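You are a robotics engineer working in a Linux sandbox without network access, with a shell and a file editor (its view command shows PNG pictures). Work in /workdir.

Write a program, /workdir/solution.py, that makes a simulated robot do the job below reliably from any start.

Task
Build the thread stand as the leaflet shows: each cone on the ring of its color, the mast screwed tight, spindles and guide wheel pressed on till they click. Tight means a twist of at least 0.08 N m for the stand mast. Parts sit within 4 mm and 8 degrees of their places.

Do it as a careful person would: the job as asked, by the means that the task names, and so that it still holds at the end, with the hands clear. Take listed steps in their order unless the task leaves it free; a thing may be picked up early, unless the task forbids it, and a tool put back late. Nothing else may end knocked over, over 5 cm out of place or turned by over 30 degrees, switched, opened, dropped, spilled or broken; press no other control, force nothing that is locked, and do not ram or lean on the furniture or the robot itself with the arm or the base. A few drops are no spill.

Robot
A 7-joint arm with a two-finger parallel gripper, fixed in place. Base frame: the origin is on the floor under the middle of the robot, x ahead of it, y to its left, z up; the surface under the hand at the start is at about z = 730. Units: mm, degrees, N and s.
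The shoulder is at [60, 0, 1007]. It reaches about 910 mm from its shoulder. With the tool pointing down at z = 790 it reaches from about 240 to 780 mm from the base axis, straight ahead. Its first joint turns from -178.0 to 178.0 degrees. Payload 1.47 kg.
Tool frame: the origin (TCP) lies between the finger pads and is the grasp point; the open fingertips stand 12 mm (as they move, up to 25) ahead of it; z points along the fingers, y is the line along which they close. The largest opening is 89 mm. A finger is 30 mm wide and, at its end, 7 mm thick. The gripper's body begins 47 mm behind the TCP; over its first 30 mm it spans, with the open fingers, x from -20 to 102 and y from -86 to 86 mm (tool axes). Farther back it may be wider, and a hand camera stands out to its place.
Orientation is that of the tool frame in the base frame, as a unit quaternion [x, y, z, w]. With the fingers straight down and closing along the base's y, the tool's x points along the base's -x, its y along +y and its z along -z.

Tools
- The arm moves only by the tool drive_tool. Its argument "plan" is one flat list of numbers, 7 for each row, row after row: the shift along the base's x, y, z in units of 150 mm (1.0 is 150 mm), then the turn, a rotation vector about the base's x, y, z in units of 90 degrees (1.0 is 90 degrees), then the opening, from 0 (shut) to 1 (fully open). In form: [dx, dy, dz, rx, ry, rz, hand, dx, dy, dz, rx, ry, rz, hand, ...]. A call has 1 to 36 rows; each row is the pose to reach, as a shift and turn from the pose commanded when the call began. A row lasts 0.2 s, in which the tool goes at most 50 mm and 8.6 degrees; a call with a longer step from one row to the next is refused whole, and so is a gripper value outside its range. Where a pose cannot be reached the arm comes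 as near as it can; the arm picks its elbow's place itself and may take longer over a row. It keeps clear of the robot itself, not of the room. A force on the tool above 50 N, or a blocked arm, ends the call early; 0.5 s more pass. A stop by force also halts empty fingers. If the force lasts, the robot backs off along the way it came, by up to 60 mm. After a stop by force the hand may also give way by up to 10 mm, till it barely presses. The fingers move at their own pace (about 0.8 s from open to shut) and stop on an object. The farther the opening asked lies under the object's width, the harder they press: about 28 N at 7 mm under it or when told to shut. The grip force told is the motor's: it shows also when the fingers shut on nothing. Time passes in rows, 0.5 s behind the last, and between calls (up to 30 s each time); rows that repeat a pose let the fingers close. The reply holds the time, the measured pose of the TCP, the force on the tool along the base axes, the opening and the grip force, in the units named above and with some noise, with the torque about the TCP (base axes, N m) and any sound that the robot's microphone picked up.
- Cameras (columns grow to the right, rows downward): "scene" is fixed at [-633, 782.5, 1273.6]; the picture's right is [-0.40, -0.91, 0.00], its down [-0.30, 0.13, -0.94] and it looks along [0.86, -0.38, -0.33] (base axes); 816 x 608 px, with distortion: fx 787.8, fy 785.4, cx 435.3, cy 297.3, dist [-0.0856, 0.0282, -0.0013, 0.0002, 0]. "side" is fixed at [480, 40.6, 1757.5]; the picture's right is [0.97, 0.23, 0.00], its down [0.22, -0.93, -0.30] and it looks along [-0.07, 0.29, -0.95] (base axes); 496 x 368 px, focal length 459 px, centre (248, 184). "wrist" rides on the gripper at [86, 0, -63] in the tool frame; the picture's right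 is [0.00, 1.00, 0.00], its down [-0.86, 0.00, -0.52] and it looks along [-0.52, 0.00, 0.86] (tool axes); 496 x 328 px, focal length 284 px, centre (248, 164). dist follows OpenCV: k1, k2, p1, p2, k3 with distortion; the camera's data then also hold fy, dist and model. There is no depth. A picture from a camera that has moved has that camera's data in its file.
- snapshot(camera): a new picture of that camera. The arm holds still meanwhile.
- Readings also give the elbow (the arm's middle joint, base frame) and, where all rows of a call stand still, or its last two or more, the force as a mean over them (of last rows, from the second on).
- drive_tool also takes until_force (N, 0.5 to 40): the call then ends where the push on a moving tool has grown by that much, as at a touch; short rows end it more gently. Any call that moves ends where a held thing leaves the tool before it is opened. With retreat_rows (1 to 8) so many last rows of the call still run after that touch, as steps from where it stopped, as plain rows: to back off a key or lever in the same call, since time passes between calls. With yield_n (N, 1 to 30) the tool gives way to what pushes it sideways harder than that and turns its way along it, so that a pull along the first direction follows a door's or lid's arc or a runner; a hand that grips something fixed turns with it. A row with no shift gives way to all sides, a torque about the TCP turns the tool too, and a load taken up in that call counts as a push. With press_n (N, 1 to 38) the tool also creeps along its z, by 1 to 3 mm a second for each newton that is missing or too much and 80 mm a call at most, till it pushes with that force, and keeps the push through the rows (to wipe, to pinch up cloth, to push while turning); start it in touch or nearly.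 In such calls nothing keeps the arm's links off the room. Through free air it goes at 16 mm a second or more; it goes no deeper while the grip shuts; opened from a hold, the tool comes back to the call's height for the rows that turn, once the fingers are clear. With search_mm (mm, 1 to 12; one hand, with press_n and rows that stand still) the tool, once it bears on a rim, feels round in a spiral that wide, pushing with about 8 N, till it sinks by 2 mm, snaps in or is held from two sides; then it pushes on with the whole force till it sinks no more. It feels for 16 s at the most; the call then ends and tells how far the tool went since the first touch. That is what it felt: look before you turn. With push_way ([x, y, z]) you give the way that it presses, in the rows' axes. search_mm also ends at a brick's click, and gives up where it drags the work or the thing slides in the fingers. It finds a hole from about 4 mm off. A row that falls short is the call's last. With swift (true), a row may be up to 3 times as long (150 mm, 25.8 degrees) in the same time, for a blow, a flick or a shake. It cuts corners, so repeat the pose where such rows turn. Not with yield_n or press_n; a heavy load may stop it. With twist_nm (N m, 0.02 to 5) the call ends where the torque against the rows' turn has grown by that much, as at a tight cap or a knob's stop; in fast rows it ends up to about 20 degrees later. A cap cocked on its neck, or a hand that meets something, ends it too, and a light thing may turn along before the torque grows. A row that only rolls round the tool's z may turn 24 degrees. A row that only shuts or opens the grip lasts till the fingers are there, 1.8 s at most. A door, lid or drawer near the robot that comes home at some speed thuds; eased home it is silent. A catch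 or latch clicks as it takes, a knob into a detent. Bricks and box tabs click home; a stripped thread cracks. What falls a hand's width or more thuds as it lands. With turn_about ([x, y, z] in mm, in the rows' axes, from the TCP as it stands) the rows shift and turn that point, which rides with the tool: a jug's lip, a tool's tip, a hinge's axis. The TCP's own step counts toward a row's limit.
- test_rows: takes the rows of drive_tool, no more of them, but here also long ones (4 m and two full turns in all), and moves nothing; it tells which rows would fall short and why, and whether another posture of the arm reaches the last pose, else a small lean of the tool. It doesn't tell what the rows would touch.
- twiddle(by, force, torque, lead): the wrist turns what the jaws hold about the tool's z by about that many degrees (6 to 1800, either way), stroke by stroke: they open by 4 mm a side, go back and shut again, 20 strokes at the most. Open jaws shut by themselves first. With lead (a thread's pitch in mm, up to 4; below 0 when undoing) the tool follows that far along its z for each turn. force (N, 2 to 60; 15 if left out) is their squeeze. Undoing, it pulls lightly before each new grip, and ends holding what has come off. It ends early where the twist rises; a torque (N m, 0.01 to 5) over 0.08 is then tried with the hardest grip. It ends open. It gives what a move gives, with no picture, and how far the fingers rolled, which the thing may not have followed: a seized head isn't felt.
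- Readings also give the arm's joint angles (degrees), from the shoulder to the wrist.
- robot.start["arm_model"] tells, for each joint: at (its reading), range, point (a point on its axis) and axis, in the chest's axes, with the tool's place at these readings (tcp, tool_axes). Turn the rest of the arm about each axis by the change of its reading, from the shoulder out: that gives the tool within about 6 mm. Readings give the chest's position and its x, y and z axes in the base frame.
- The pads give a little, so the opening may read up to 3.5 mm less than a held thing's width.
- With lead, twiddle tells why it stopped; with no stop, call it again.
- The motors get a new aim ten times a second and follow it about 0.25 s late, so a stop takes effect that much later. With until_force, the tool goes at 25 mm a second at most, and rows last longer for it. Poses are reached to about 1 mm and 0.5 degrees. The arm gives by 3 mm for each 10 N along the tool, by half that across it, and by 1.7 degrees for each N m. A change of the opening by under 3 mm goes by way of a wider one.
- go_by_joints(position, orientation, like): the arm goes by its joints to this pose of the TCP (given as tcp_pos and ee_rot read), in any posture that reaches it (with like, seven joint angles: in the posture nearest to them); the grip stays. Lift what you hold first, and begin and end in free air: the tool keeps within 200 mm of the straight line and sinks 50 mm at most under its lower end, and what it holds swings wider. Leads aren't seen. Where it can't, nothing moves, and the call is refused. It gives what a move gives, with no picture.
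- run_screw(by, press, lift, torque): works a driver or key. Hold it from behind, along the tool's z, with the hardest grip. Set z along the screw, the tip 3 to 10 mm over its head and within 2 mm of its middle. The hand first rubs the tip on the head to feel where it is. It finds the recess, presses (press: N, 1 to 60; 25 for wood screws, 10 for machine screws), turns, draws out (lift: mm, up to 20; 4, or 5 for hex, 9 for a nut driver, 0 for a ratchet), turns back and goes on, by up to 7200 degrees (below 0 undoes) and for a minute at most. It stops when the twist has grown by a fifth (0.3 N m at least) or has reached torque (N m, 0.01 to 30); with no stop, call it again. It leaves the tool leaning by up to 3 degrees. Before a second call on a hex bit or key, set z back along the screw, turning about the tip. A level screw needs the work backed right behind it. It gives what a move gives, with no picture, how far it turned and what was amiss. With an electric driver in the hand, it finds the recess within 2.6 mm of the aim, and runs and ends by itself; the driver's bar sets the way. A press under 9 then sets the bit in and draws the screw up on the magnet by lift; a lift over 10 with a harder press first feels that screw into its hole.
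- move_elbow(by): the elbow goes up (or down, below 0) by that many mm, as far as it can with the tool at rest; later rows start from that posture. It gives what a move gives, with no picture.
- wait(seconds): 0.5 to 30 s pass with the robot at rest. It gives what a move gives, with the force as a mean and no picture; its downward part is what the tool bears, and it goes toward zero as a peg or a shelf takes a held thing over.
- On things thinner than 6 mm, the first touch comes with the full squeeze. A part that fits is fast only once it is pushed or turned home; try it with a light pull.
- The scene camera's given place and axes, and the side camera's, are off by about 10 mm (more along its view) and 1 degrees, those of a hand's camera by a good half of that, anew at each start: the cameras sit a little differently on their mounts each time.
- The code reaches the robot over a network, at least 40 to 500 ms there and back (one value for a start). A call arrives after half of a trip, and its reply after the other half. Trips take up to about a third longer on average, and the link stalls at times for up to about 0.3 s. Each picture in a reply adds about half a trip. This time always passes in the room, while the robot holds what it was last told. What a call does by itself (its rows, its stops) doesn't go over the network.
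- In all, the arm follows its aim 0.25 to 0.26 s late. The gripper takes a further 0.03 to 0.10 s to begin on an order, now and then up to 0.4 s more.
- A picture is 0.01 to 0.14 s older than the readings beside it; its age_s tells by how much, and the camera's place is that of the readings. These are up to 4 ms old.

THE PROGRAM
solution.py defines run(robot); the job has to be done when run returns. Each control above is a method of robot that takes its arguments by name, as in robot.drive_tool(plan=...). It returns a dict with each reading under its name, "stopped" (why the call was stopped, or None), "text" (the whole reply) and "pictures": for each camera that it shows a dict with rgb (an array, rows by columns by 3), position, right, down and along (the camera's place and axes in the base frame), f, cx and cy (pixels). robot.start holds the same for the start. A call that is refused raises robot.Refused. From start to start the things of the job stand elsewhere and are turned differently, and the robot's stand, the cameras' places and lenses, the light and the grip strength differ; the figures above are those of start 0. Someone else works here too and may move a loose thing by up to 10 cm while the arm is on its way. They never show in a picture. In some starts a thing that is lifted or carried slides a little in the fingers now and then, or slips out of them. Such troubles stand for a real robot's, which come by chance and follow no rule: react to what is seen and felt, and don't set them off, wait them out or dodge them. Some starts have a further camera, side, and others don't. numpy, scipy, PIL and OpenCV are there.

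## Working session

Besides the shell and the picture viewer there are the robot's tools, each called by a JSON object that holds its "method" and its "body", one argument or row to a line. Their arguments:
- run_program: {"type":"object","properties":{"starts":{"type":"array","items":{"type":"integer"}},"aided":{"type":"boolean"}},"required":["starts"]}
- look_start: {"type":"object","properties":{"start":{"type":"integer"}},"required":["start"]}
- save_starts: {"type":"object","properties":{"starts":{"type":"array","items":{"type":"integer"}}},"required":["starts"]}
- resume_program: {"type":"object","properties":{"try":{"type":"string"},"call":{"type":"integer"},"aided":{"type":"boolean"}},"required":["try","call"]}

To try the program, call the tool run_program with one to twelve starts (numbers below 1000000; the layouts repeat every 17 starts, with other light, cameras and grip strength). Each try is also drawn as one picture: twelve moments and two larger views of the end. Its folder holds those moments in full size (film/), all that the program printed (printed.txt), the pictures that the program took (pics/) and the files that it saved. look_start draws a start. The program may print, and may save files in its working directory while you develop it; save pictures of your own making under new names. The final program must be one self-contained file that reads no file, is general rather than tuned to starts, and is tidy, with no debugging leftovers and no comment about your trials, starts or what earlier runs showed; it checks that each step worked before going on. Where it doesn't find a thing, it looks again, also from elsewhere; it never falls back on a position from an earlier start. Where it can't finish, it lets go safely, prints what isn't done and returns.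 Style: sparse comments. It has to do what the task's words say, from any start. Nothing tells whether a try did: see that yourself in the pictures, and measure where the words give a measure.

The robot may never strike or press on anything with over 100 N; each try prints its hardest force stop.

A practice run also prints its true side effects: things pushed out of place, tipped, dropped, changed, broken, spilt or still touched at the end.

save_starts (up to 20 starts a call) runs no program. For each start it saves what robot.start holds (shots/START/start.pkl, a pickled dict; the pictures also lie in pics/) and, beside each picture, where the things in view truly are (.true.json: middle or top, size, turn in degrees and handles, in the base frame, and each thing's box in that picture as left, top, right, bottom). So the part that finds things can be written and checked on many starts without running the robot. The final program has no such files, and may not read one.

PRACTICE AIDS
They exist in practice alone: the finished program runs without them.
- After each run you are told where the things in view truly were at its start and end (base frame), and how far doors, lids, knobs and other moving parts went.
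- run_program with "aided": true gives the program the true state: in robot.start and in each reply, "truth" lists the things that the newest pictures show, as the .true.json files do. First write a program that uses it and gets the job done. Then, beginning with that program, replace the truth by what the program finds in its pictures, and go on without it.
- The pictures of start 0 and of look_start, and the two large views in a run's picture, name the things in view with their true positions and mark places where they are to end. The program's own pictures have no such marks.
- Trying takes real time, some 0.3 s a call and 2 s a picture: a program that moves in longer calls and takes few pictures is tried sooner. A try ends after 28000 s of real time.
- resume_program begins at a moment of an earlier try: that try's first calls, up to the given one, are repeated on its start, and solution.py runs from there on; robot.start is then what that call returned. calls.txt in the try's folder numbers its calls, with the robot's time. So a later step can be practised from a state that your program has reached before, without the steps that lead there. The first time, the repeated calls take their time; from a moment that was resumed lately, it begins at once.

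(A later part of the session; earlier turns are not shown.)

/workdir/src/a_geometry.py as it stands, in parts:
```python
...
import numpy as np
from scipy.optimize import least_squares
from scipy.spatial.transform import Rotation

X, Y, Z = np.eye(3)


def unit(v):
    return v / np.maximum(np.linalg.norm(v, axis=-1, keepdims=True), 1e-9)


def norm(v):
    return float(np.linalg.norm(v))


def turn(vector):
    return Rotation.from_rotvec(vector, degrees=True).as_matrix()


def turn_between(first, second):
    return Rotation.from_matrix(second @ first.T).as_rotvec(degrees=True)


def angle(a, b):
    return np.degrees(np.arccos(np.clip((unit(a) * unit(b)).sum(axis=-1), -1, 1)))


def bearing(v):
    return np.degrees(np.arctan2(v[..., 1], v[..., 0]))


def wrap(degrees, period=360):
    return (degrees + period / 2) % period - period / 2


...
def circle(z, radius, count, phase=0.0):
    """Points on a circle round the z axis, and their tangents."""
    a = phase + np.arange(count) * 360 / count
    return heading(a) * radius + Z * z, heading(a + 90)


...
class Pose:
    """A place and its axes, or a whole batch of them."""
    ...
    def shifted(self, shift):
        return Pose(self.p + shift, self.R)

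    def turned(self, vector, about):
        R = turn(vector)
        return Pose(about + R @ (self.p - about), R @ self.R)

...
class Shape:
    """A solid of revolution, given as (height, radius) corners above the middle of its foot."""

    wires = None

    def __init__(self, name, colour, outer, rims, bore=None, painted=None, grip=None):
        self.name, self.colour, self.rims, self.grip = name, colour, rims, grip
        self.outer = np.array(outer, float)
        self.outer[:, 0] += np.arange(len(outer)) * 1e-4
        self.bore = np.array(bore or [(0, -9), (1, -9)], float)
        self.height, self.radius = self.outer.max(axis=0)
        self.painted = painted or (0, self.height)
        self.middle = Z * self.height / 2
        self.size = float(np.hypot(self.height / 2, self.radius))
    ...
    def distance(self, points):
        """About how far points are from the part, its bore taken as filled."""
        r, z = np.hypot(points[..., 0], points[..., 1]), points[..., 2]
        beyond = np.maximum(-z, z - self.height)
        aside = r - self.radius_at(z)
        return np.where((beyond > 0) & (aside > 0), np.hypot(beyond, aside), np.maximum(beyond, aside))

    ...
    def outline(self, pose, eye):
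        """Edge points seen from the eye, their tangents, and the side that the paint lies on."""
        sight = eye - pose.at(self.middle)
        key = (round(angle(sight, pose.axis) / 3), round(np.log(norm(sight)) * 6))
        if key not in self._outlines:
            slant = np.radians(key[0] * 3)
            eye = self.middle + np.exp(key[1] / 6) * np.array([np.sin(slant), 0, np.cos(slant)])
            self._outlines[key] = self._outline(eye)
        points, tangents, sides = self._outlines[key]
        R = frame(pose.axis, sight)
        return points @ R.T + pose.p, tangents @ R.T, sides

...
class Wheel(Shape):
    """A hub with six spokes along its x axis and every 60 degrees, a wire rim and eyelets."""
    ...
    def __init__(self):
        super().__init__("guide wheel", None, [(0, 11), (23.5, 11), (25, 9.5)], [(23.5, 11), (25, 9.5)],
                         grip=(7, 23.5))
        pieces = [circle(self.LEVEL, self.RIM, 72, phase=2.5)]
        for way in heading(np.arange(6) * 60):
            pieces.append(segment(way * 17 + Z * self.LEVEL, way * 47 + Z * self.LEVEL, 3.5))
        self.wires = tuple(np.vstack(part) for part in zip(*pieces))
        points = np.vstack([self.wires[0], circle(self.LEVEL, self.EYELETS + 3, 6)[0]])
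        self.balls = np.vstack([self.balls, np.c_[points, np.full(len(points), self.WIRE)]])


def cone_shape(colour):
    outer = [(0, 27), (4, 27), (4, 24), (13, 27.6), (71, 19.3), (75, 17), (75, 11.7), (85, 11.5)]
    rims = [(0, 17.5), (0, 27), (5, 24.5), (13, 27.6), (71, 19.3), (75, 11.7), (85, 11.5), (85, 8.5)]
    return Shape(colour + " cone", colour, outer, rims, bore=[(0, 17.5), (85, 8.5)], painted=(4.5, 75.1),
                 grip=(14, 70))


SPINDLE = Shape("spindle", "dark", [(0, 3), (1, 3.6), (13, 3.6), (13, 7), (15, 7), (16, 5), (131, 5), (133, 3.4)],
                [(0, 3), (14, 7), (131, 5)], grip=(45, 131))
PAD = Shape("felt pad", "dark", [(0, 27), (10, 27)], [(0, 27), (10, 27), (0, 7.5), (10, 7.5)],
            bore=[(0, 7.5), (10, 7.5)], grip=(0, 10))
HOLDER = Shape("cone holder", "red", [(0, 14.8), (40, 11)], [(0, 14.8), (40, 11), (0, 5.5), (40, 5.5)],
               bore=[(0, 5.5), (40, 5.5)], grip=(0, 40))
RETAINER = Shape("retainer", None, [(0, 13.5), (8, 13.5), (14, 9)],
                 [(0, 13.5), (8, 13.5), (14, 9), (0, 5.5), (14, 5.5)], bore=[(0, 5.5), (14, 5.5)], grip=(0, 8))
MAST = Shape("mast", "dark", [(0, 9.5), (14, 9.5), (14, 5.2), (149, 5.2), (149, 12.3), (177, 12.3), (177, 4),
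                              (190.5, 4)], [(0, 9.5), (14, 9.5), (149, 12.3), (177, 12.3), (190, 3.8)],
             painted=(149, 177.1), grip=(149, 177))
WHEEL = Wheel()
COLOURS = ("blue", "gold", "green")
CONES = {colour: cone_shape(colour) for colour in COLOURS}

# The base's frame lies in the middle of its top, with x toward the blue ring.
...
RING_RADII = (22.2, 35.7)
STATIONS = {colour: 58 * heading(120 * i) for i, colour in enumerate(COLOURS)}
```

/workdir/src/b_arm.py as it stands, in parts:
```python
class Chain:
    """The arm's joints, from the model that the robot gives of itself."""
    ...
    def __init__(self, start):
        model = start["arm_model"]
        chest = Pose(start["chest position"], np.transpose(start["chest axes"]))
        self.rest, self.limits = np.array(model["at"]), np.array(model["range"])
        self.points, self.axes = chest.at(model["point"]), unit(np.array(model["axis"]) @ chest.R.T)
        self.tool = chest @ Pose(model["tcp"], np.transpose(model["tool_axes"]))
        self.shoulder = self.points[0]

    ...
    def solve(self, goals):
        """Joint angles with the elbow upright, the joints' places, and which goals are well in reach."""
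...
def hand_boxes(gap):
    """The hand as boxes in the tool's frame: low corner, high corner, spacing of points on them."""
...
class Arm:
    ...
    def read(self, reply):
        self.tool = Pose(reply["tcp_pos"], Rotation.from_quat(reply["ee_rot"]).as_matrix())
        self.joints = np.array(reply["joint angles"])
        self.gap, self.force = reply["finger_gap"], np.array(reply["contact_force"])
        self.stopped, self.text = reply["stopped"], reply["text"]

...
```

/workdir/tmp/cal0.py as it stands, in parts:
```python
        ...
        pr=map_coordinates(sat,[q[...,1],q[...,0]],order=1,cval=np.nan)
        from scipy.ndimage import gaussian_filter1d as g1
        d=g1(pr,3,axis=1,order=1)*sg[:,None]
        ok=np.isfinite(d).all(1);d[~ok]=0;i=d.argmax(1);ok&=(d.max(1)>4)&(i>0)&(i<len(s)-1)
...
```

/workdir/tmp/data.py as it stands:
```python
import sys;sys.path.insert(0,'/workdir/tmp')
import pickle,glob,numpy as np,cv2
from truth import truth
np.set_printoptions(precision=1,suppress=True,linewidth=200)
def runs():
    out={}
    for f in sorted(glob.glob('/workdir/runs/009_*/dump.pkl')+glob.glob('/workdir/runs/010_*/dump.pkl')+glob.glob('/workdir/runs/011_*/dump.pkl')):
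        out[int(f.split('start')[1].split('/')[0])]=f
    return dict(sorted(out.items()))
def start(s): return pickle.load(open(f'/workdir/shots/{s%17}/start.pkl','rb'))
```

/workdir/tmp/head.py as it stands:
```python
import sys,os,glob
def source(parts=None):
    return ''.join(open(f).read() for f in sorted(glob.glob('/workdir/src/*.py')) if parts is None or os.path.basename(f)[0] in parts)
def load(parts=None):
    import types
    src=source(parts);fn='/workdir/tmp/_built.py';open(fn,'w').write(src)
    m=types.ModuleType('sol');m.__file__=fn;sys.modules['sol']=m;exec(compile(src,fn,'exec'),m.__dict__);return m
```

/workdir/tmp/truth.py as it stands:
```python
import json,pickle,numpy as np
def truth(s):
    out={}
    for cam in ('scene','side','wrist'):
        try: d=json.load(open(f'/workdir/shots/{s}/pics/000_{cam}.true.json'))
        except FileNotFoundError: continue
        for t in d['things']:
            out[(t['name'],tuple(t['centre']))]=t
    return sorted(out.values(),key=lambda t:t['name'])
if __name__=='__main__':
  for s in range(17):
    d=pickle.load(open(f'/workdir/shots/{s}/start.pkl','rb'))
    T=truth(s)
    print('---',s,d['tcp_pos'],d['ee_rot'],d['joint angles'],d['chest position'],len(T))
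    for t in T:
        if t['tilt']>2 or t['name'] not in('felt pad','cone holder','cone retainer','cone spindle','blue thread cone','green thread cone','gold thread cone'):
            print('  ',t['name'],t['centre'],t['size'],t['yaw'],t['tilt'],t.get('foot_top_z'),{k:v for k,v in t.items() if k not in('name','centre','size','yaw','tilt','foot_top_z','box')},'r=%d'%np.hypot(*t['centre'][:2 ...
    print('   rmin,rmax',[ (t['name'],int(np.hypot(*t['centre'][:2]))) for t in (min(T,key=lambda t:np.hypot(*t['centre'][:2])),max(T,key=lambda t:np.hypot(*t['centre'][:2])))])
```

View /workdir/tmp/m.jpg

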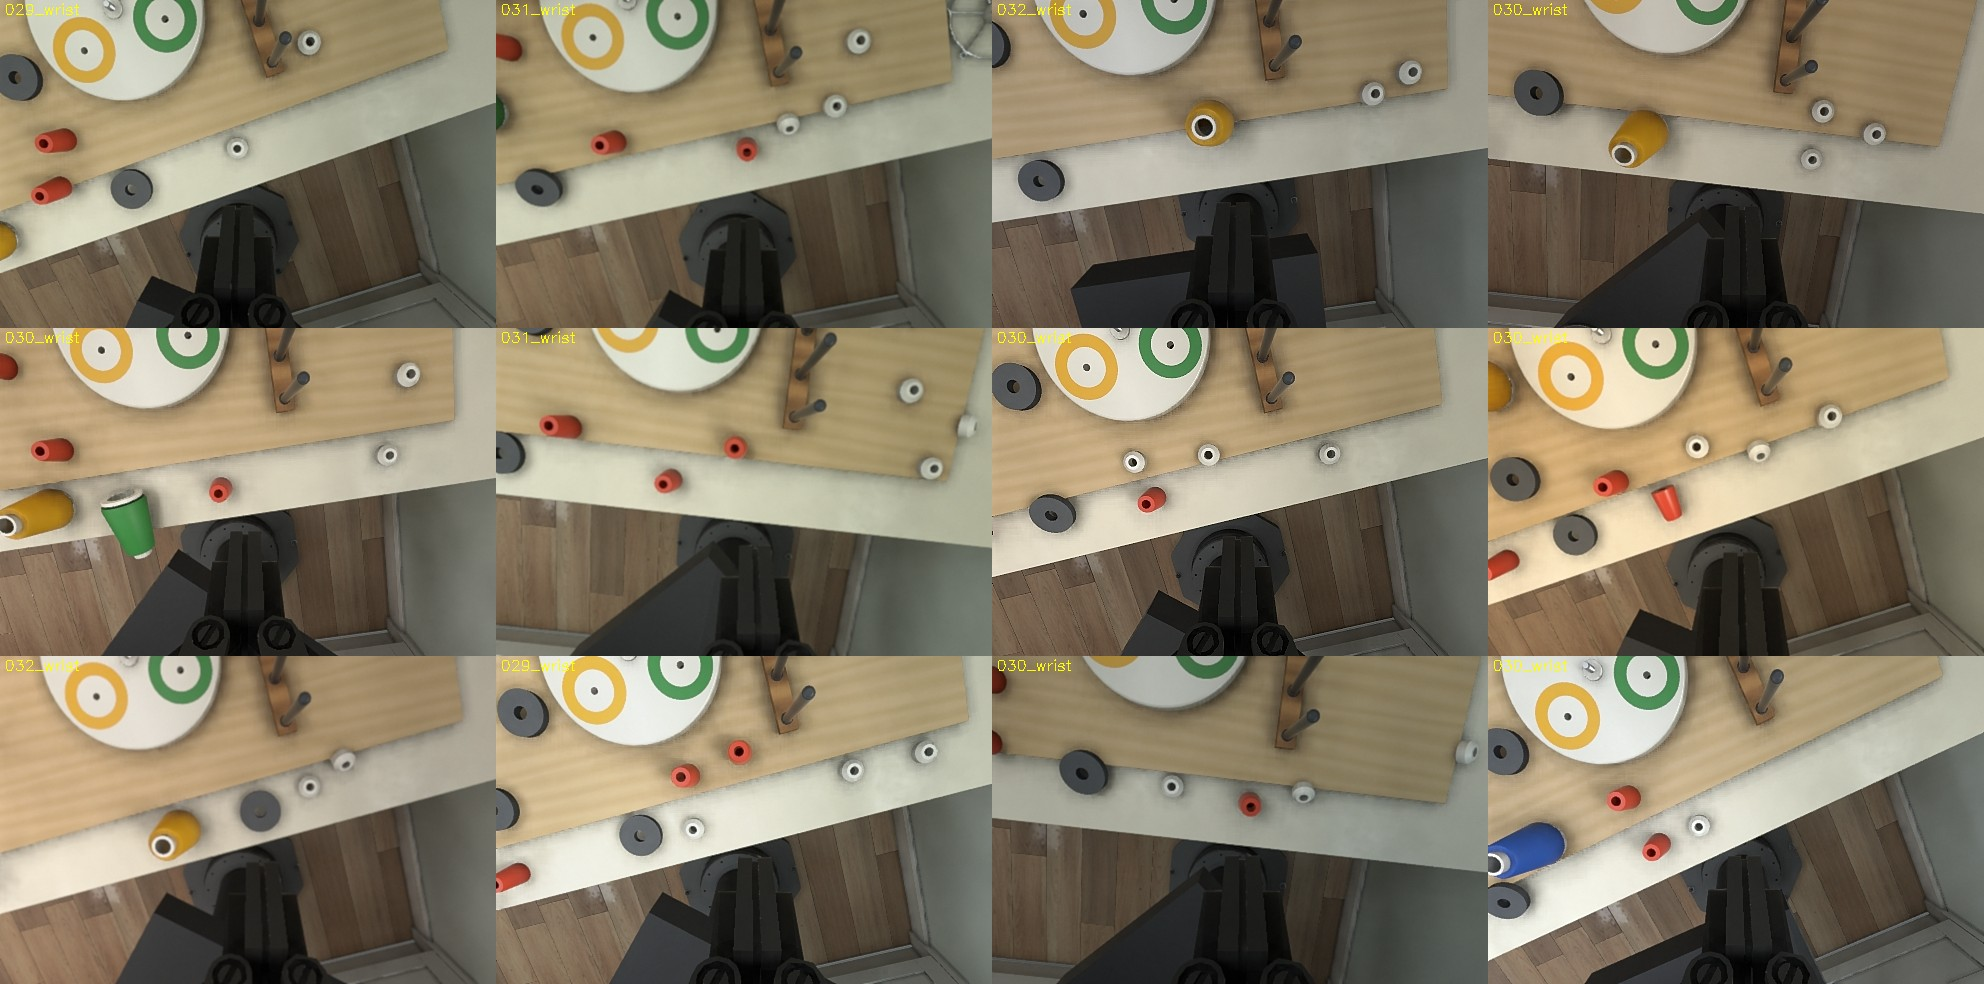

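```bash
cd /workdir && cat > src/c_pictures.py <<'E'


# Hue, its tolerance, and the saturations between which a pixel begins to count.
PAINTS = {"red": (8, 12, 0.38, 0.52), "gold": (41, 12, 0.44, 0.58), "green": (130, 32, 0.18, 0.32),
          "blue": (221, 25, 0.25, 0.42)}


def ramp(value, zero, one):
    return np.clip((value - zero) / (one - zero), 0, 1)


def blur(image, sigma):
    return cv2.GaussianBlur(image, (0, 0), sigma)


def sample(image, pixels):
    """The image at a two-dimensional array of pixel places."""
    return cv2.remap(image, pixels.astype(np.float32), None, cv2.INTER_LINEAR, borderMode=cv2.BORDER_REPLICATE)


def camera_pose(picture):
    axes = np.transpose([picture["right"], picture["down"], picture["along"]])
    return Pose(picture["position"], Rotation.from_matrix(axes).as_matrix())


class View:
    """A picture and the camera's pose; for the hand camera also the hand, which hides some of it."""

    def __init__(self, picture, camera, white=1.0, hand=None, gap=0.0):
        self.camera, self.hand, self.gap = camera, hand, gap
        self.f, self.centre = picture["f"], np.array([picture["cx"], picture["cy"]]) - 0.5
        self.rgb = (picture["rgb"] / white).astype(np.float32)
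        self.size = np.array(self.rgb.shape[1::-1])
        if "dist" in picture:
            lens = np.array([[self.f, 0, self.centre[0]], [0, picture.get("fy", self.f), self.centre[1]], [0, 0, 1]])
            ideal = np.array([[self.f, 0, self.centre[0]], [0, self.f, self.centre[1]], [0, 0, 1]])
            self.rgb = cv2.undistort(self.rgb, lens, np.array(picture["dist"], float), None, ideal)
        self._paints = {}

    def project(self, points):
        local = self.camera.local(points)
        return local[..., :2] / np.maximum(local[..., 2:], 1) * self.f + self.centre

    def rays(self, pixels):
        return np.c_[(pixels - self.centre) / self.f, np.ones(len(pixels))] @ self.camera.R.T

    def normals(self, points, tangents):
        along = unit(self.project(points + 0.1 * tangents) - self.project(points))
        return np.c_[-along[:, 1], along[:, 0]]

    @functools.cached_property
    def free(self):
        """1 where the picture shows something other than the hand."""
        mask = np.zeros(self.size[::-1], np.float32)
        mask[3:-3, 3:-3] = 1
        for low, high, _ in hand_boxes(self.gap)[:8] if self.hand is not None else []:
            corners = np.array(list(itertools.product(*zip(np.subtract(low, 1), np.add(high, 1)))))
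            corners[:, 2] = np.maximum(corners[:, 2], -65)
            cv2.fillConvexPoly(mask, cv2.convexHull(self.project(self.hand.at(corners)).astype(np.int32)), 0)
        return mask

    def shows(self, points):
        return sample(self.free, self.project(points)[None])[0] > 0.9

    def paint(self, colour):
        """How well each pixel has that colour, from 0 to 1."""
        if colour not in self._paints:
            hue, saturation, value = cv2.split(cv2.cvtColor(blur(self.rgb, 0.7), cv2.COLOR_RGB2HSV))
            if colour == "vivid":
                match = np.max([self.paint(each) for each in COLOURS], axis=0)
            elif colour == "dark":
                match = ramp(value / np.percentile(value, 80), 0.72, 0.56) * ramp(saturation, 0.36, 0.24)
            else:
                middle, spread, low, high = PAINTS[colour]
                match = ramp(abs(wrap(hue - middle)), 1.5 * spread, spread) * ramp(saturation, low, high)
                match *= ramp(value, 20, 40)
            self._paints[colour] = match.astype(np.float32)
        return self._paints[colour]

    @functools.cached_property
    def grain(self):
        """The way that edges run at each pixel, as a doubled angle, and how clearly."""
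        smooth = blur(self.rgb, 0.8)
        dx, dy = (cv2.Sobel(smooth, -1, *order, scale=1 / 8) for order in ((1, 0), (0, 1)))
        xx, yy, xy = ((a * b).mean(axis=2) for a, b in ((dx, dx), (dy, dy), (dx, dy)))
        return blur(np.dstack([xx - yy, 2 * xy]) / (xx + yy + 9)[..., None], 0.7)

    def agreement(self, colour, outline, shifts):
        """For each shift of an outline: how well the picture bears it out, and how much of it shows."""
        points, tangents, sides = outline
        normals = self.normals(points, tangents)
        pixels = self.project(points + shifts[:, None])
        weights = sample(self.free, pixels)
        doubled = np.c_[normals[:, 0] ** 2 - normals[:, 1] ** 2, 2 * normals.prod(axis=1)]
        score = (sample(self.grain, pixels) * doubled).sum(axis=2)
        if colour:
            inward = 2 * normals * sides[:, None]
            contrast = sample(self.paint(colour), pixels + inward) - sample(self.paint(colour), pixels - inward)
            score = np.where(abs(sides) == 1, 0.4 * score + 0.6 * contrast, score)
        return (score * weights).sum(axis=1) / len(points), weights.mean(axis=1)

    def edges(self, colour, outline, span):
        """Looks across an outline for edges. Gives the outline's points, normals, edge pixels and weights."""
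        points, tangents, sides = outline
        pixels, normals = self.project(points), self.normals(points, tangents)
        offsets = np.arange(-span - 3, span + 3.1, 0.5)
        line = pixels[:, None] + normals[:, None] * offsets[:, None]
        beside = normals[:, None, ::-1] * [1, -1]
        profile = sum(sample(self.rgb, line + k * beside) for k in (-1, 0, 1)) / 3
        slope = np.linalg.norm(gaussian_filter1d(profile, 1.3, axis=1, order=1), axis=2) * 2
        wires = sides == WIRE_SIDE
        if wires.any():
            width = Wheel.WIRE * self.f / norm(points.mean(axis=0) - self.camera.p)
            slope[wires] = gaussian_filter1d(slope[wires], 2 * width + 1, axis=1)
        merit = np.sqrt(slope) * np.exp(-0.5 * (offsets / span) ** 2) * (abs(offsets) <= span)
        if colour:
            paint = sample(self.paint(colour), line)
            rise = (np.roll(paint, -4, axis=1) - np.roll(paint, 4, axis=1)) * sides[:, None]
            merit *= np.where(abs(sides[:, None]) == 1, np.clip(rise, 0.25, 0.7), 1)
        merit *= (slope >= np.roll(slope, 1, axis=1)) & (slope >= np.roll(slope, -1, axis=1))
        best, rows = np.clip(merit.argmax(axis=1), 1, len(offsets) - 2), np.arange(len(points))
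        before, peak, after = (slope[rows, best + k] for k in (-1, 0, 1))
        found = pixels + normals * (offsets[best] + 0.25 * (after - before) / (2 * peak - before - after + 1e-6))[:, None]
        weights = ramp(peak, 3, 14) * (merit.max(axis=1) > 0) * (sample(self.free, found[None])[0] > 0.9)
        keep = (weights > 0) & self.shows(points)
        return points[keep], normals[keep], found[keep], weights[keep]


def visible_outline(shape, pose, view, others=()):
    """The part of a shape's outline that the other things don't hide."""
    points, tangents, sides = shape.outline(pose, view.camera.p)
    lengths = np.linalg.norm(view.camera.p - points, axis=1)
    rays = (view.camera.p - points) / lengths[:, None]
    seen = np.ones(len(points), bool)
    for other in others:
        along = ((other.middle - points) * rays).sum(axis=1)
        near = np.linalg.norm(points + along[:, None] * rays - other.middle, axis=1) < other.shape.size + 2
        if near.any():
            steps = along[near, None] + np.arange(-other.shape.size, other.shape.size, 3)
            probes = other.pose.local(points[near, None] + rays[near, None] * steps[..., None])
            seen[near] &= ~((other.shape.distance(probes) < 1) & (steps > 5)).any(axis=1)
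    return points[seen], tangents[seen], sides[seen]


def scan(shape, pose, shifts, views, others=()):
    """How well the views bear out the shape at each shift from the pose, from about 0 to 1."""
    total, weight = np.zeros(len(shifts)), np.zeros(len(shifts))
    for view in views:
        outline = visible_outline(shape, pose, view, others)
        if len(outline[0]) > 8:
            stride = 1 if len(shifts) == 1 else len(outline[0]) // 50 + 1
            score, share = view.agreement(shape.colour, [part[::stride] for part in outline], shifts)
            total, weight = total + score, weight + share
    return total / (weight + 0.15)


def match(shape, pose, views, others=()):
    return float(scan(shape, pose, np.zeros((1, 3)), views, others)[0])


def fit(shape, pose, views, others=(), slack=(8, 8, 8, 15, 15, 15), axes=np.eye(3), spans=(5, 3, 2), about=None):
    """Moves a pose till the outline lies on the edges in the views.

    The slack tells how far the given pose may be off, along and round the given axes.
    """
    start, pivot = pose, shape.middle if about is None else pose.local(about)
    stiffness = np.kron(np.eye(2), axes.T) / np.array(slack, float)[:, None]
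    for span in spans:
        found = [(view, *view.edges(shape.colour, outline, span)) for view in views
                 if len((outline := visible_outline(shape, pose, view, others))[0])]
        found = [(view, pose.local(points), *rest) for view, points, *rest in found]
        for tolerance in np.array([0.8, 0.5, 0.3, 0.25]) * span:
            centre = pose.at(pivot)
            rows = [stiffness]
            misses = [stiffness @ np.r_[start.at(pivot) - centre, turn_between(pose.R, start.R)]]
            for view, local, normals, edges, weights in found:
                points = pose.at(local)
                pixels, depth = view.project(points), view.camera.local(points)[:, 2:]
                miss = ((edges - pixels) * normals).sum(axis=1)
                pull = np.c_[view.f * normals, -((pixels - view.centre) * normals).sum(axis=1)] / depth
                pull = pull @ view.camera.R.T
                trust = np.sqrt(weights) / (1 + (miss / tolerance / 1.5) ** 2) / 1.5
                rows.append(np.c_[pull, np.radians(np.cross(points - centre, pull))] * trust[:, None])
                misses.append(miss * trust)
            step = np.linalg.lstsq(np.vstack(rows), np.concatenate(misses), rcond=None)[0]
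            pose = pose.turned(step[3:], centre).shifted(step[:3])
    return pose


def find_rings(view, height, centre, reach):
    """The best place for the base's three rings at that height, and how well they show."""
    cell = 3.0
    line = np.arange(-reach, reach + 1, cell)
    x, y = np.meshgrid(centre[0] + line, centre[1] + line)
    pixels = view.project(np.dstack([x, y, np.full_like(x, height)]))
    r = np.hypot(*np.mgrid[-15:16, -15:16]) * cell
    ring, white = (r > RING_RADII[0]) & (r < RING_RADII[1]), (r < RING_RADII[0] - 5) | ((r > 40) & (r < 45))
    kernel = (ring / ring.sum() - white / white.sum()).astype(np.float32)
    free = sample(view.free, pixels)
    rings = {colour: cv2.dilate(cv2.filter2D(sample(view.paint(colour), pixels) * free, -1, kernel), None)
             for colour in COLOURS}
    best = -1.0, None
    for yaw in range(0, 360, 4):
        R = turn(Z * yaw)
        scores = [np.roll(rings[colour], -np.round(R @ STATIONS[colour] / cell).astype(int)[1::-1], axis=(0, 1))
                  for colour in COLOURS]
        score = 0.7 * np.mean(scores, axis=0) + 0.3 * np.min(scores, axis=0)
        at = np.unravel_index(blur(score, 1).argmax(), score.shape)
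        if score[at] > best[0]:
            best = float(score[at]), Pose([x[at], y[at], height], R)
    return best


def calibrate(views, mount, base):
    """Fits the camera's pose on the hand, and the base's pose, to the rings in several views."""
    def model(x):
        return mount @ Pose(x[:3], turn(x[3:6])), base.turned(Z * x[9], base.p).shifted(x[6:9])

    def misses(x):
        camera, pose = model(x)
        for view in views:
            view.camera = view.hand @ camera
        return np.concatenate([((view.project(pose.at(local)) - edges) * normals).sum(axis=1) * weights
                               for view, local, normals, edges, weights in found] + [x[:3] / 10, x[3:6]])

    x = np.zeros(10)
    for span in (12, 6, 3, 2):
        pose = model(x)[1]
        found = [(view, *view.edges(BASE.colour, BASE.outline(pose, view.camera.p), span)) for view in views]
        found = [(view, pose.local(points), *rest) for view, points, *rest in found]
        x = least_squares(misses, x, loss="cauchy", f_scale=span / 4, x_scale="jac").x
    return *model(x), float(np.median(abs(misses(x))))
E
python3 - <<'E'
s=open('/workdir/src/a_geometry.py').read()
s=s.replace("from scipy.optimize","from scipy.ndimage import gaussian_filter1d\nfrom scipy.optimize")
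s=s.replace('''    wires = None

''','')
s=s.replace('''key = (round(angle(sight, pose.axis) / 3), round(np.log(norm(sight)) * 6))''','''key = (round(angle(sight, pose.axis) / 4), round(np.log(norm(sight)) * 3))''')
s=s.replace("np.radians(key[0] * 3)","np.radians(key[0] * 4)").replace("np.exp(key[1] / 6)","np.exp(key[1] / 3)")
s=s.replace('''        self.balls = np.vstack([self.balls, np.c_[points, np.full(len(points), self.WIRE)]])
''','''        self.balls = np.vstack([self.balls, np.c_[points, np.full(len(points), self.WIRE)]])

    def outline(self, pose, eye):
        wires = pose.at(self.wires[0]), self.wires[1] @ pose.R.T, np.full(len(self.wires[0]), WIRE_SIDE)
        return tuple(np.concatenate(pair) for pair in zip(super().outline(pose, eye), wires))


class Drawing:
    """Flat lines whose look doesn't depend on where they are seen from."""

    middle = np.zeros(3)

    def __init__(self, colour, pieces):
        self.colour = colour
        self.points, self.tangents = (np.vstack([piece[i] for piece in pieces]) for i in range(2))
        self.sides = np.concatenate([np.full(len(points), side) for points, _, side in pieces])

    def outline(self, pose, eye):
        return pose.at(self.points), self.tangents @ pose.R.T, self.sides


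def ring_edges(station):
    inner, outer = (circle(0, radius, 44) for radius in RING_RADII)
    return [(inner[0] + station, inner[1], 1), (outer[0] + station, outer[1], -1)]
''')
s=s.replace("X, Y, Z = np.eye(3)\n","X, Y, Z = np.eye(3)\nWIRE_SIDE = 2\n")
s+='''BASE = Drawing("vivid", [edge for station in STATIONS.values() for edge in ring_edges(station)])
'''
open('/workdir/src/a_geometry.py','w').write(s)
E
cat > tmp/t_cal.py <<'E'
import sys;sys.path.insert(0,'/workdir/tmp')
from data import *
import head,time
S=head.load('abc')
out={}
for s,f in runs().items():
    d=pickle.load(open(f,'rb'));st=start(s);W=S.Pose(*d['W'])
    ch=S.Chain(st);nom=ch.tool.R.T@S.camera_pose(st['pictures']['wrist']).R;mount=S.Pose(S.CAMERA_PLACE,nom)
    t=time.time();r=[]
    for cam in ('scene','side','wrist'):
        p=st['pictures'][cam];sc,b=S.find_rings(S.View(p,S.camera_pose(p)),761,np.array([400,100]),600)
        r.append('%s %.2f %4.0f %3.0f'%(cam,sc,S.norm((b.p-W.p)[:2]),S.wrap(S.bearing(b.R[:,0])-S.bearing(W.R[:,1]))))
    t1=time.time()
    V=[]
    for sh in d['shots']:
        hand=S.Pose(sh['tcp'],S.camera_pose(sh['pic']).R@nom.T);V.append(S.View(sh['pic'],hand@mount,1.,hand,sh['gap']))
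    R=[S.find_rings(v,761,W.p+[20,10,0],200) for v in V[:3]]
    b=R[0][1];b.p=np.mean([x[1].p for x in R],0)
    m,b,res=S.calibrate(V[:3],mount,b)
    for v in V: v.camera=v.hand@m
    m2,b2,res2=S.calibrate(V,m,b)
    print(s,r,'%.1fs'%(t1-t),'%.2f'%R[0][0],m.p-mount.p,(m2.p-m.p),b.p-W.p,b2.p-W.p,'%.2f %.2f %.2f %.1fs'%(S.wrap(S.bearing(b2.R[:,0])-S.bearing(W.R[:,1])),res,res2,time.time()-t1))
    out[s]=(m2.p,m2.R,b2.p,b2.R,nom)
pickle.dump(out,open('/workdir/tmp/cal.pkl','wb'))
E
python3 tmp/t_cal.py
```

```text
0 ['scene 0.73   31  -1', 'side 0.85   15  -1', 'wrist 0.86    5  -1'] 0.8s 0.88 [ 4.2  3.1 -5.4] [ 0.   0.3 -0.2] [-0.1 -0.4 20.5] [-0.1 -0.4 20.6] -0.01 0.05 0.07 0.7s
1 ['scene 0.54   61   0', 'side 0.82    5   0', 'wrist 0.89    2   0'] 0.7s 0.93 [-3.6 -4.3 -0. ] [-0.1  0.3  0.7] [ 0.3 -0.  21.4] [ 0.3 -0.1 20.6] 0.02 0.07 0.11 0.7s
2 ['scene 0.77   35  -1', 'side 0.78    9  -1', 'wrist 0.47   11  -1'] 0.7s 0.87 [ 7.6  1.  -2.3] [-0.1  0.4 -0.2] [ 0.5  0.3 20.2] [ 0.5  0.3 20.3] 0.01 0.09 0.11 0.7s
3 ['scene 0.34   52  -1', 'side 0.86    4  -1', 'wrist 0.91    9  -1'] 0.8s 0.93 [-3.7  0.   8.2] [-0.7 -0.3 -0.2] [-0.1  0.1 20.6] [-0.1  0.1 20.2] -0.05 0.15 0.16 0.8s
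4 ['scene 0.84   27   0', 'side 0.67   10   0', 'wrist 0.85    7   0'] 1.0s 0.91 [-2.9  1.9  0.6] [-0.7 -0.7 -0. ] [-0.1  0.2 20.6] [-0.   0.2 20.5] -0.05 0.08 0.10 0.7s
5 ['scene 0.80   52   0', 'side 0.81    8   0', 'wrist 0.65    5   0'] 0.7s 0.92 [-6.9 -1.4  1.7] [-0.2 -0.2 -0.6] [ 0.1  0.2 19.4] [ 0.   0.2 19.7] -0.01 0.06 0.08 0.7s
6 ['scene 0.82   10  -1', 'side 0.78   12  -1', 'wrist 0.83    4  -1'] 0.8s 0.93 [ 0.7 -0.4  0.8] [-0.3 -0.9 -0.5] [-0.2 -0.4 19.7] [-0.2 -0.4 20. ] -0.03 0.08 0.09 0.7s
7 ['scene 0.88   51  -1', 'side 0.78    1  -1', 'wrist 0.11  115 135'] 0.7s 0.86 [ 2.8  2.  -8.4] [0.3 0.2 0.7] [ 0.1 -0.2 20.9] [ 0.1 -0.3 20.4] 0.04 0.06 0.09 0.6s
8 ['scene 0.84   17  -1', 'side 0.72   15  -1', 'wrist 0.87    5  -1'] 0.7s 0.91 [ 3.2 -2.1 -3.9] [-0.8  0.1 -1. ] [ 0.3 -0.6 20.3] [ 0.2 -0.7 20.1] -0.06 0.12 0.13 0.6s
9 ['scene 0.52   52  -1', 'side 0.77   22  -1', 'wrist 0.77   17  -1'] 0.8s 0.86 [ 5.8 -3.9 -2.3] [-0.7  0.4  0.1] [-0.5 -0.8 21. ] [-0.5 -0.8 20.8] -0.04 0.16 0.18 0.7s
10 ['scene 0.84   22  -1', 'side 0.72    4  -1', 'wrist 0.87    4  -1'] 0.7s 0.89 [ 6.3  2.7 -6.5] [ 0.4 -2.6  0.2] [-0.2 -0.  19.5] [-0.2 -0.1 19.7] -0.03 0.14 0.13 0.7s
11 ['scene 0.70   32  -1', 'side 0.77    9  -1', 'wrist 0.82   11  -1'] 0.7s 0.91 [ 1.4 -1.6  9.7] [0.  0.3 0.5] [ 0.9 -0.6 20.4] [ 0.9 -0.6 20.3] -0.04 0.05 0.09 0.7s
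12 ['scene 0.47  129  -1', 'side 0.86   10  -1', 'wrist 0.73   12  -1'] 0.8s 0.88 [ 1.7 -4.9 -2.6] [0.1 0.7 0. ] [-0.5 -0.9 20.4] [-0.4 -0.9 20.4] -0.05 0.13 0.14 0.8s
13 ['scene 0.79   43   3', 'side 0.33   22  -1', 'wrist 0.90   10  -1'] 0.8s 0.90 [-4.6 -2.   3.7] [-0.5  0.1 -0.3] [-0.1 -0.5 19.8] [-0.1 -0.6 19.9] -0.03 0.05 0.09 0.8s
14 ['scene 0.81   29  -1', 'side 0.20    1  -1', 'wrist 0.89    6  -1'] 0.8s 0.89 [-8.9 -2.6  5.6] [-0.1  1.3 -0.3] [-0.5  0.  19. ] [-0.5  0.1 19. ] 0.01 0.08 0.09 0.8s
```

```bash
cd /workdir && cat >> tmp/data.py <<'E'
def views(S,s,white=True):
    d=pickle.load(open(runs()[s],'rb'));mp,mR,bp,bR,nom=pickle.load(open('/workdir/tmp/cal.pkl','rb'))[s];m=S.Pose(mp,mR);base=S.Pose(bp,bR)
    def mk(w):
        V=[]
        for sh in d['shots']:
            hand=S.Pose(sh['tcp'],S.camera_pose(sh['pic']).R@nom.T);V.append(S.View(sh['pic'],hand@m,w,hand,sh['gap']))
        return V
    V=mk(1.)
    if white:
        pts=base.at(S.circle(0,70,3,60)[0]);w=np.median(np.vstack([S.sample(v.rgb,v.project(pts)[None])[0] for v in V[:3]]),0);V=mk(w/w.mean())
    return V,base,S.Pose(*d['W'])
E
cat > tmp/mosaic.py <<'E'
import sys;sys.path.insert(0,'/workdir/tmp')
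from data import *
import head
S=head.load('abc')
u,v=np.meshgrid(np.arange(-480,480,1.),np.arange(420,-300,-1.))
M=[]
for s in runs():
    V,b,W=views(S,s);P=W.at(np.dstack([u,v,0*u-5]).reshape(-1,3)).reshape(*u.shape,3)
    best=np.full(u.shape,1e9);im=np.zeros((*u.shape,3),np.float32)
    for w in V:
        px=w.project(P);d=np.linalg.norm((P-w.camera.p)[...,:2],axis=2)+1e9*(S.sample(w.free,px)<.9);k=d<best;best[k]=d[k];im[k]=S.sample(w.rgb,px)[k]
    M.append(im)
m=np.median(M,0).clip(0,255).astype(np.uint8)[...,::-1].copy()
for a in range(-450,451,50): cv2.line(m,(a+480,0),(a+480,8),(0,0,255));cv2.putText(m,str(a),(a+468,20),0,.35,(0,0,255))
for a in range(-250,401,50): cv2.line(m,(0,420-a),(8,420-a),(0,0,255));cv2.putText(m,str(a),(10,424-a),0,.35,(0,0,255))
t=np.vstack([np.hstack([cv2.resize(x.clip(0,255).astype(np.uint8)[...,::-1],None,fx=.25,fy=.25,interpolation=cv2.INTER_AREA) for x in (M+[M[0]*0]*3)[i:i+4]]) for i in range(0,16,4)])
cv2.imwrite('tmp/m.jpg',np.hstack([m,t]))
E
python3 tmp/mosaic.py
```

```text
(no output)
```

View /workdir/tmp/m.jpg

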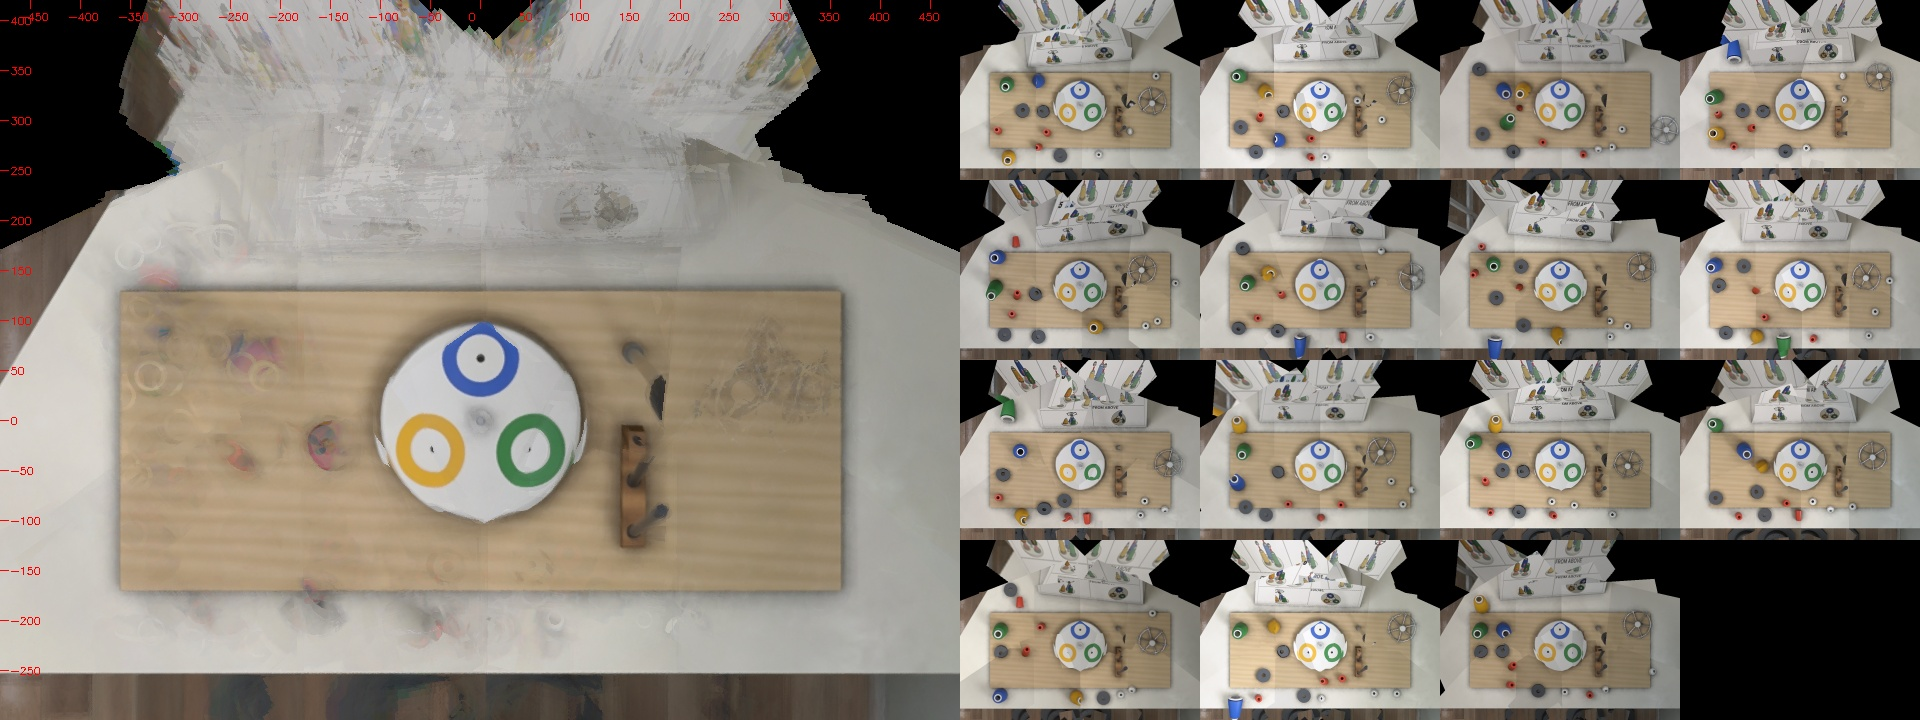

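```bash
cd /workdir && python3 - <<'E'
import cv2,glob,numpy as np
f=sorted(glob.glob('runs/010_start13/pics/*wrist.png'))
a=[cv2.resize(cv2.imread(f[i]),None,fx=1.3,fy=1.3,interpolation=cv2.INTER_CUBIC) for i in (0,2,3,5,6,9)]
top=np.vstack([np.hstack(a[:3]),np.hstack(a[3:])])
s=[cv2.imread(f'shots/{k}/pics/000_scene.png') for k in (13,1)];sd=cv2.imread('shots/13/pics/000_side.png')
b=np.zeros((608,top.shape[1],3),np.uint8);b[:,:816]=s[0];b[:,816:816+600]=s[1][:,:600];b[:368,1420:1420+496]=sd
cv2.imwrite('tmp/m.jpg',np.vstack([top,b]))
E
```

```text
(no output)
```

View /workdir/tmp/m.jpg

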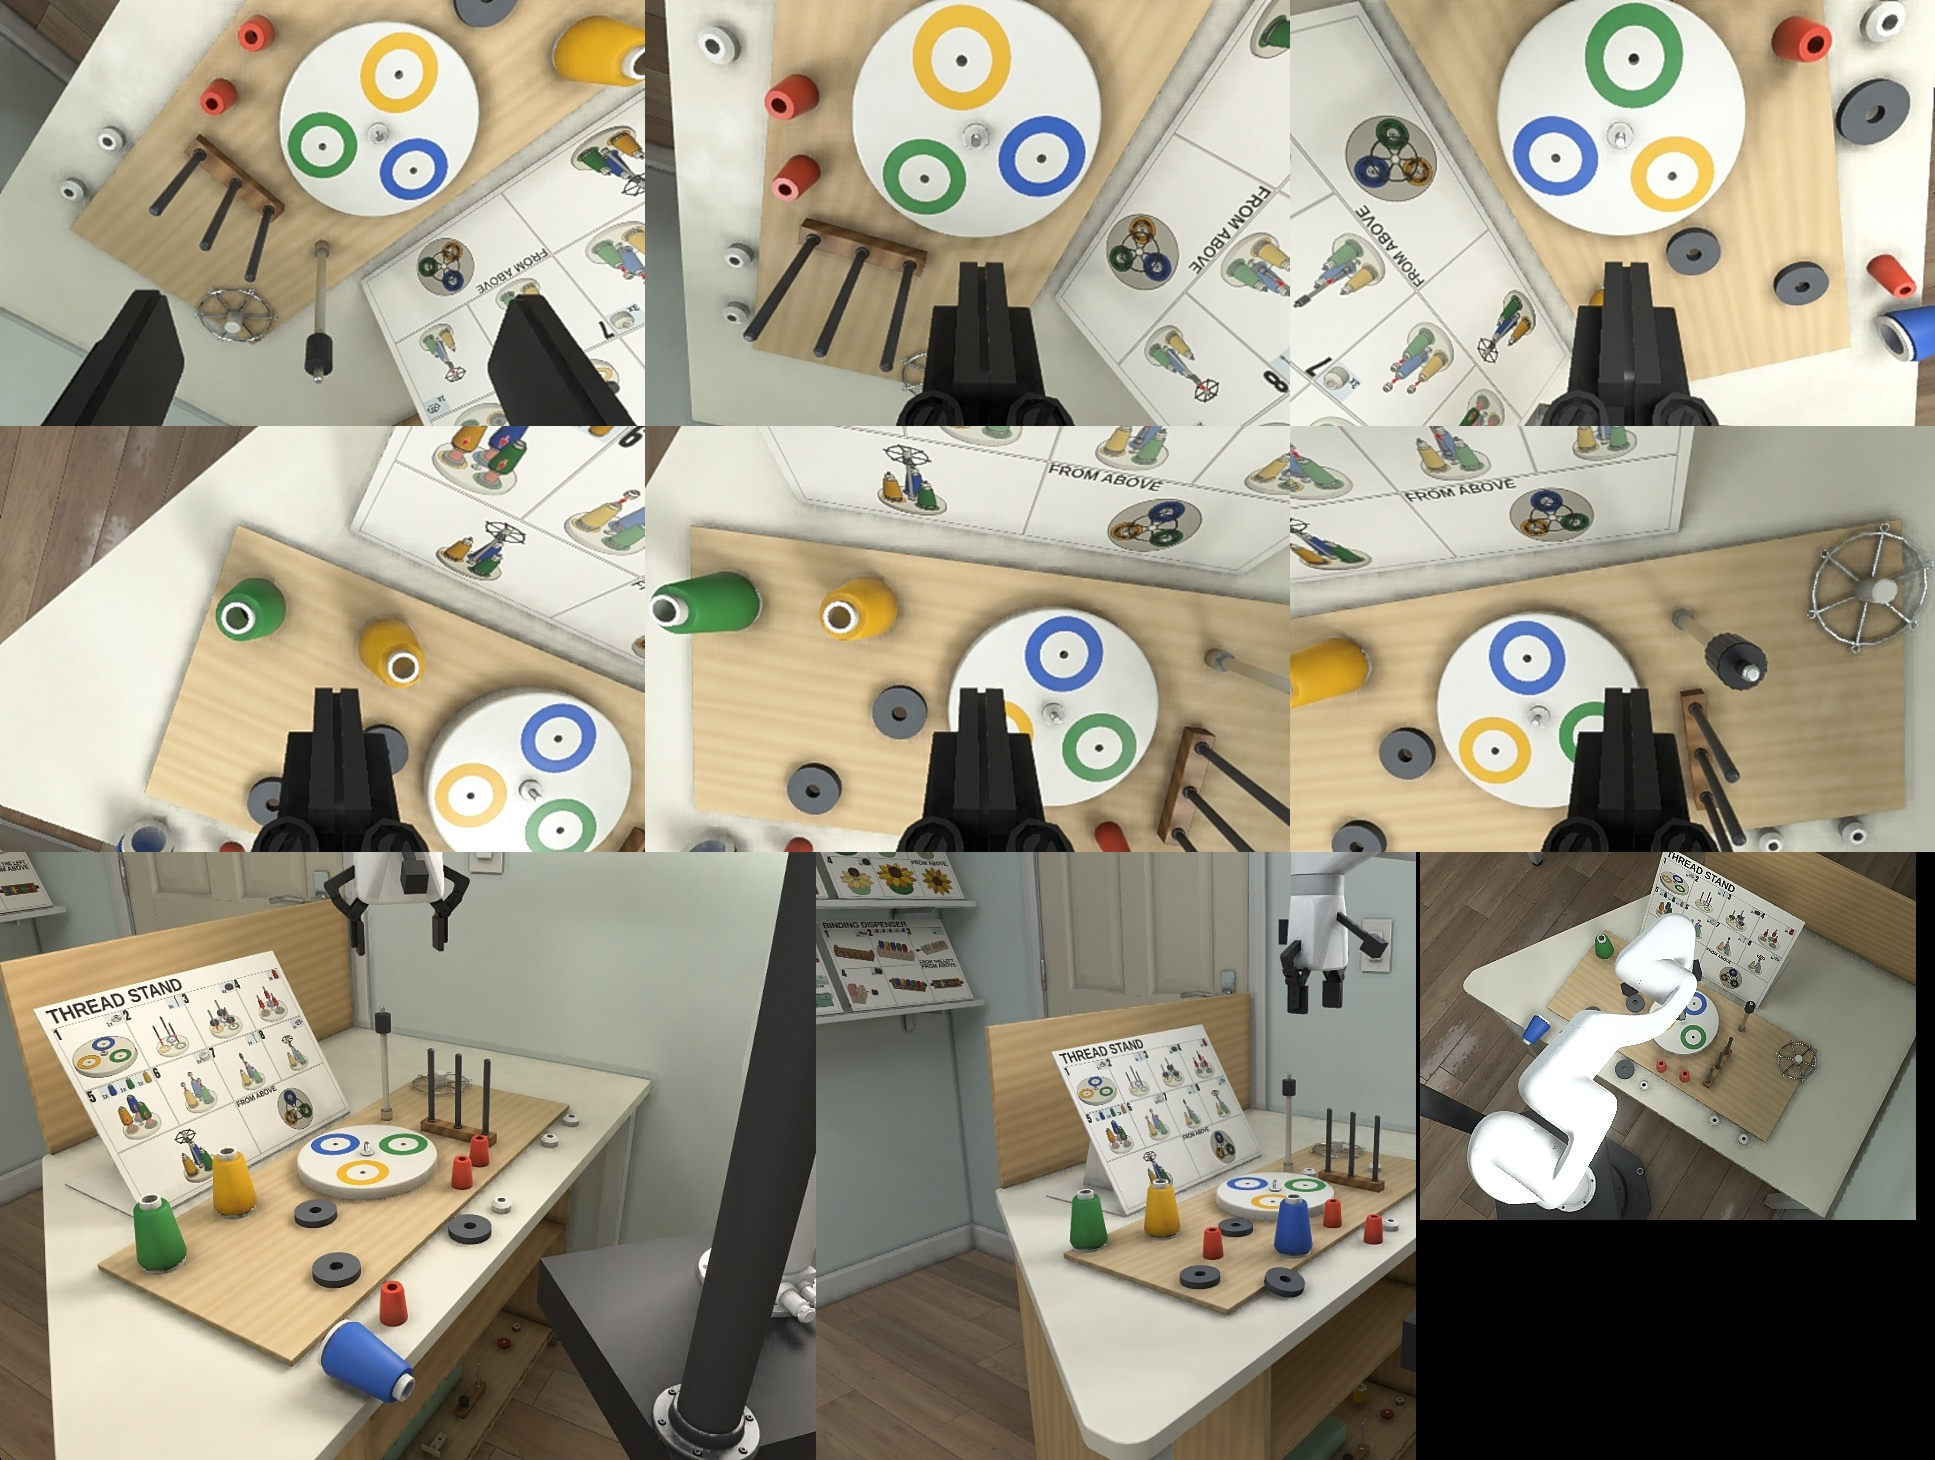

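```bash
cd /workdir && cat > tmp/leaf.py <<'E'
import sys;sys.path.insert(0,'/workdir/tmp')
from data import *
import head
S=head.load('abc')
V,b,W=views(S,13)
def tri(obs):
    A=np.zeros((3,3));B=np.zeros(3)
    for i,x,y in obs:
        v=V[i-1];r=S.unit(v.rays(np.array([[x,y]]))[0]);M=np.eye(3)-np.outer(r,r);A+=M;B+=M@v.camera.p
    return np.linalg.solve(A,B)
BL=tri([(6,124,55.4),(5,281.5,80)]);MB=tri([(6,290.8,82.3),(5,426,149),(9,127.7,99.2)]);BR=tri([(6,454.6,111.5),(9,289.2,70.8),(2,325.4,227.7)]);MT=tri([(6,310.8,27),(5,468.5,112.3),(9,86,50.8),(2,486,144.6)]);RT=tri([(9,295.4,20),(2,360,273.8)])
print(W.local(np.array([BL,MB,BR,MT,RT])))
x=S.unit((BR-BL)*[1,1,0]);up=S.unit(MT-MB+RT-BR);up=S.unit(up-(up@x)*x);print(np.degrees(np.arcsin(up[2])))
a,c=np.meshgrid(np.arange(-260,260,1.),np.arange(330,-30,-1.));P=MB+a[...,None]*x+c[...,None]*up
st=start(13);sc=st['pictures']['scene'];sv=S.View(sc,S.camera_pose(sc));sd=st['pictures']['side'];dv=S.View(sd,S.camera_pose(sd))
ims=[S.sample(v.rgb,v.project(P)).clip(0,255).astype(np.uint8)[...,::-1].copy() for v in (V[1],V[2],V[4],V[5],sv,dv)]
for m in ims:
    for k in range(-250,251,50): cv2.line(m,(k+260,350),(k+260,360),(0,0,255));cv2.putText(m,str(k),(k+250,346),0,.33,(0,0,255))
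    for k in range(0,330,50): cv2.line(m,(0,330-k),(8,330-k),(0,0,255));cv2.putText(m,str(k),(10,334-k),0,.33,(0,0,255))
cv2.imwrite('tmp/m.jpg',np.vstack([np.hstack(ims[:3]),np.hstack(ims[3:])]))
# backboard from the side camera
for px in ((1680-1420,0),(1915-1420,990-852)):
    r=dv.rays(np.array([px]))[0];print(W.local(dv.camera.p+r*(730-dv.camera.p[2])/r[2]))
for px in ((2,962),(345,902),(47,1155),(352,1030)):
    r=sv.rays(np.array([[px[0],px[1]-852]]))[0];o=W.local(sv.camera.p);r=r@W.R
    print(o+r*(-11-o[2])/r[2] if px[1]>1000 else [o+r*(vv-o[1])/r[1] for vv in (430,470)])
E
python3 tmp/leaf.py
```

```text
[[-246.6  166.2   10.6]
 [ -50.2  160.5    5. ]
 [ 146.4  158.3    3.6]
 [ -53.1  207.    63.3]
 [ 152.2  200.3   63.9]]
53.25106862072747
[-347.4  517.5  -11. ]
[501.6 480.3 -11. ]
[array([-227.5,  430. ,  265.6]), array([-206.9,  470. ,  257.2])]
[array([502.3, 430. , 254.5]), array([553.1, 470. , 245.7])]
[-244.9  422.2  -11. ]
[465.4 401.6 -11. ]
```

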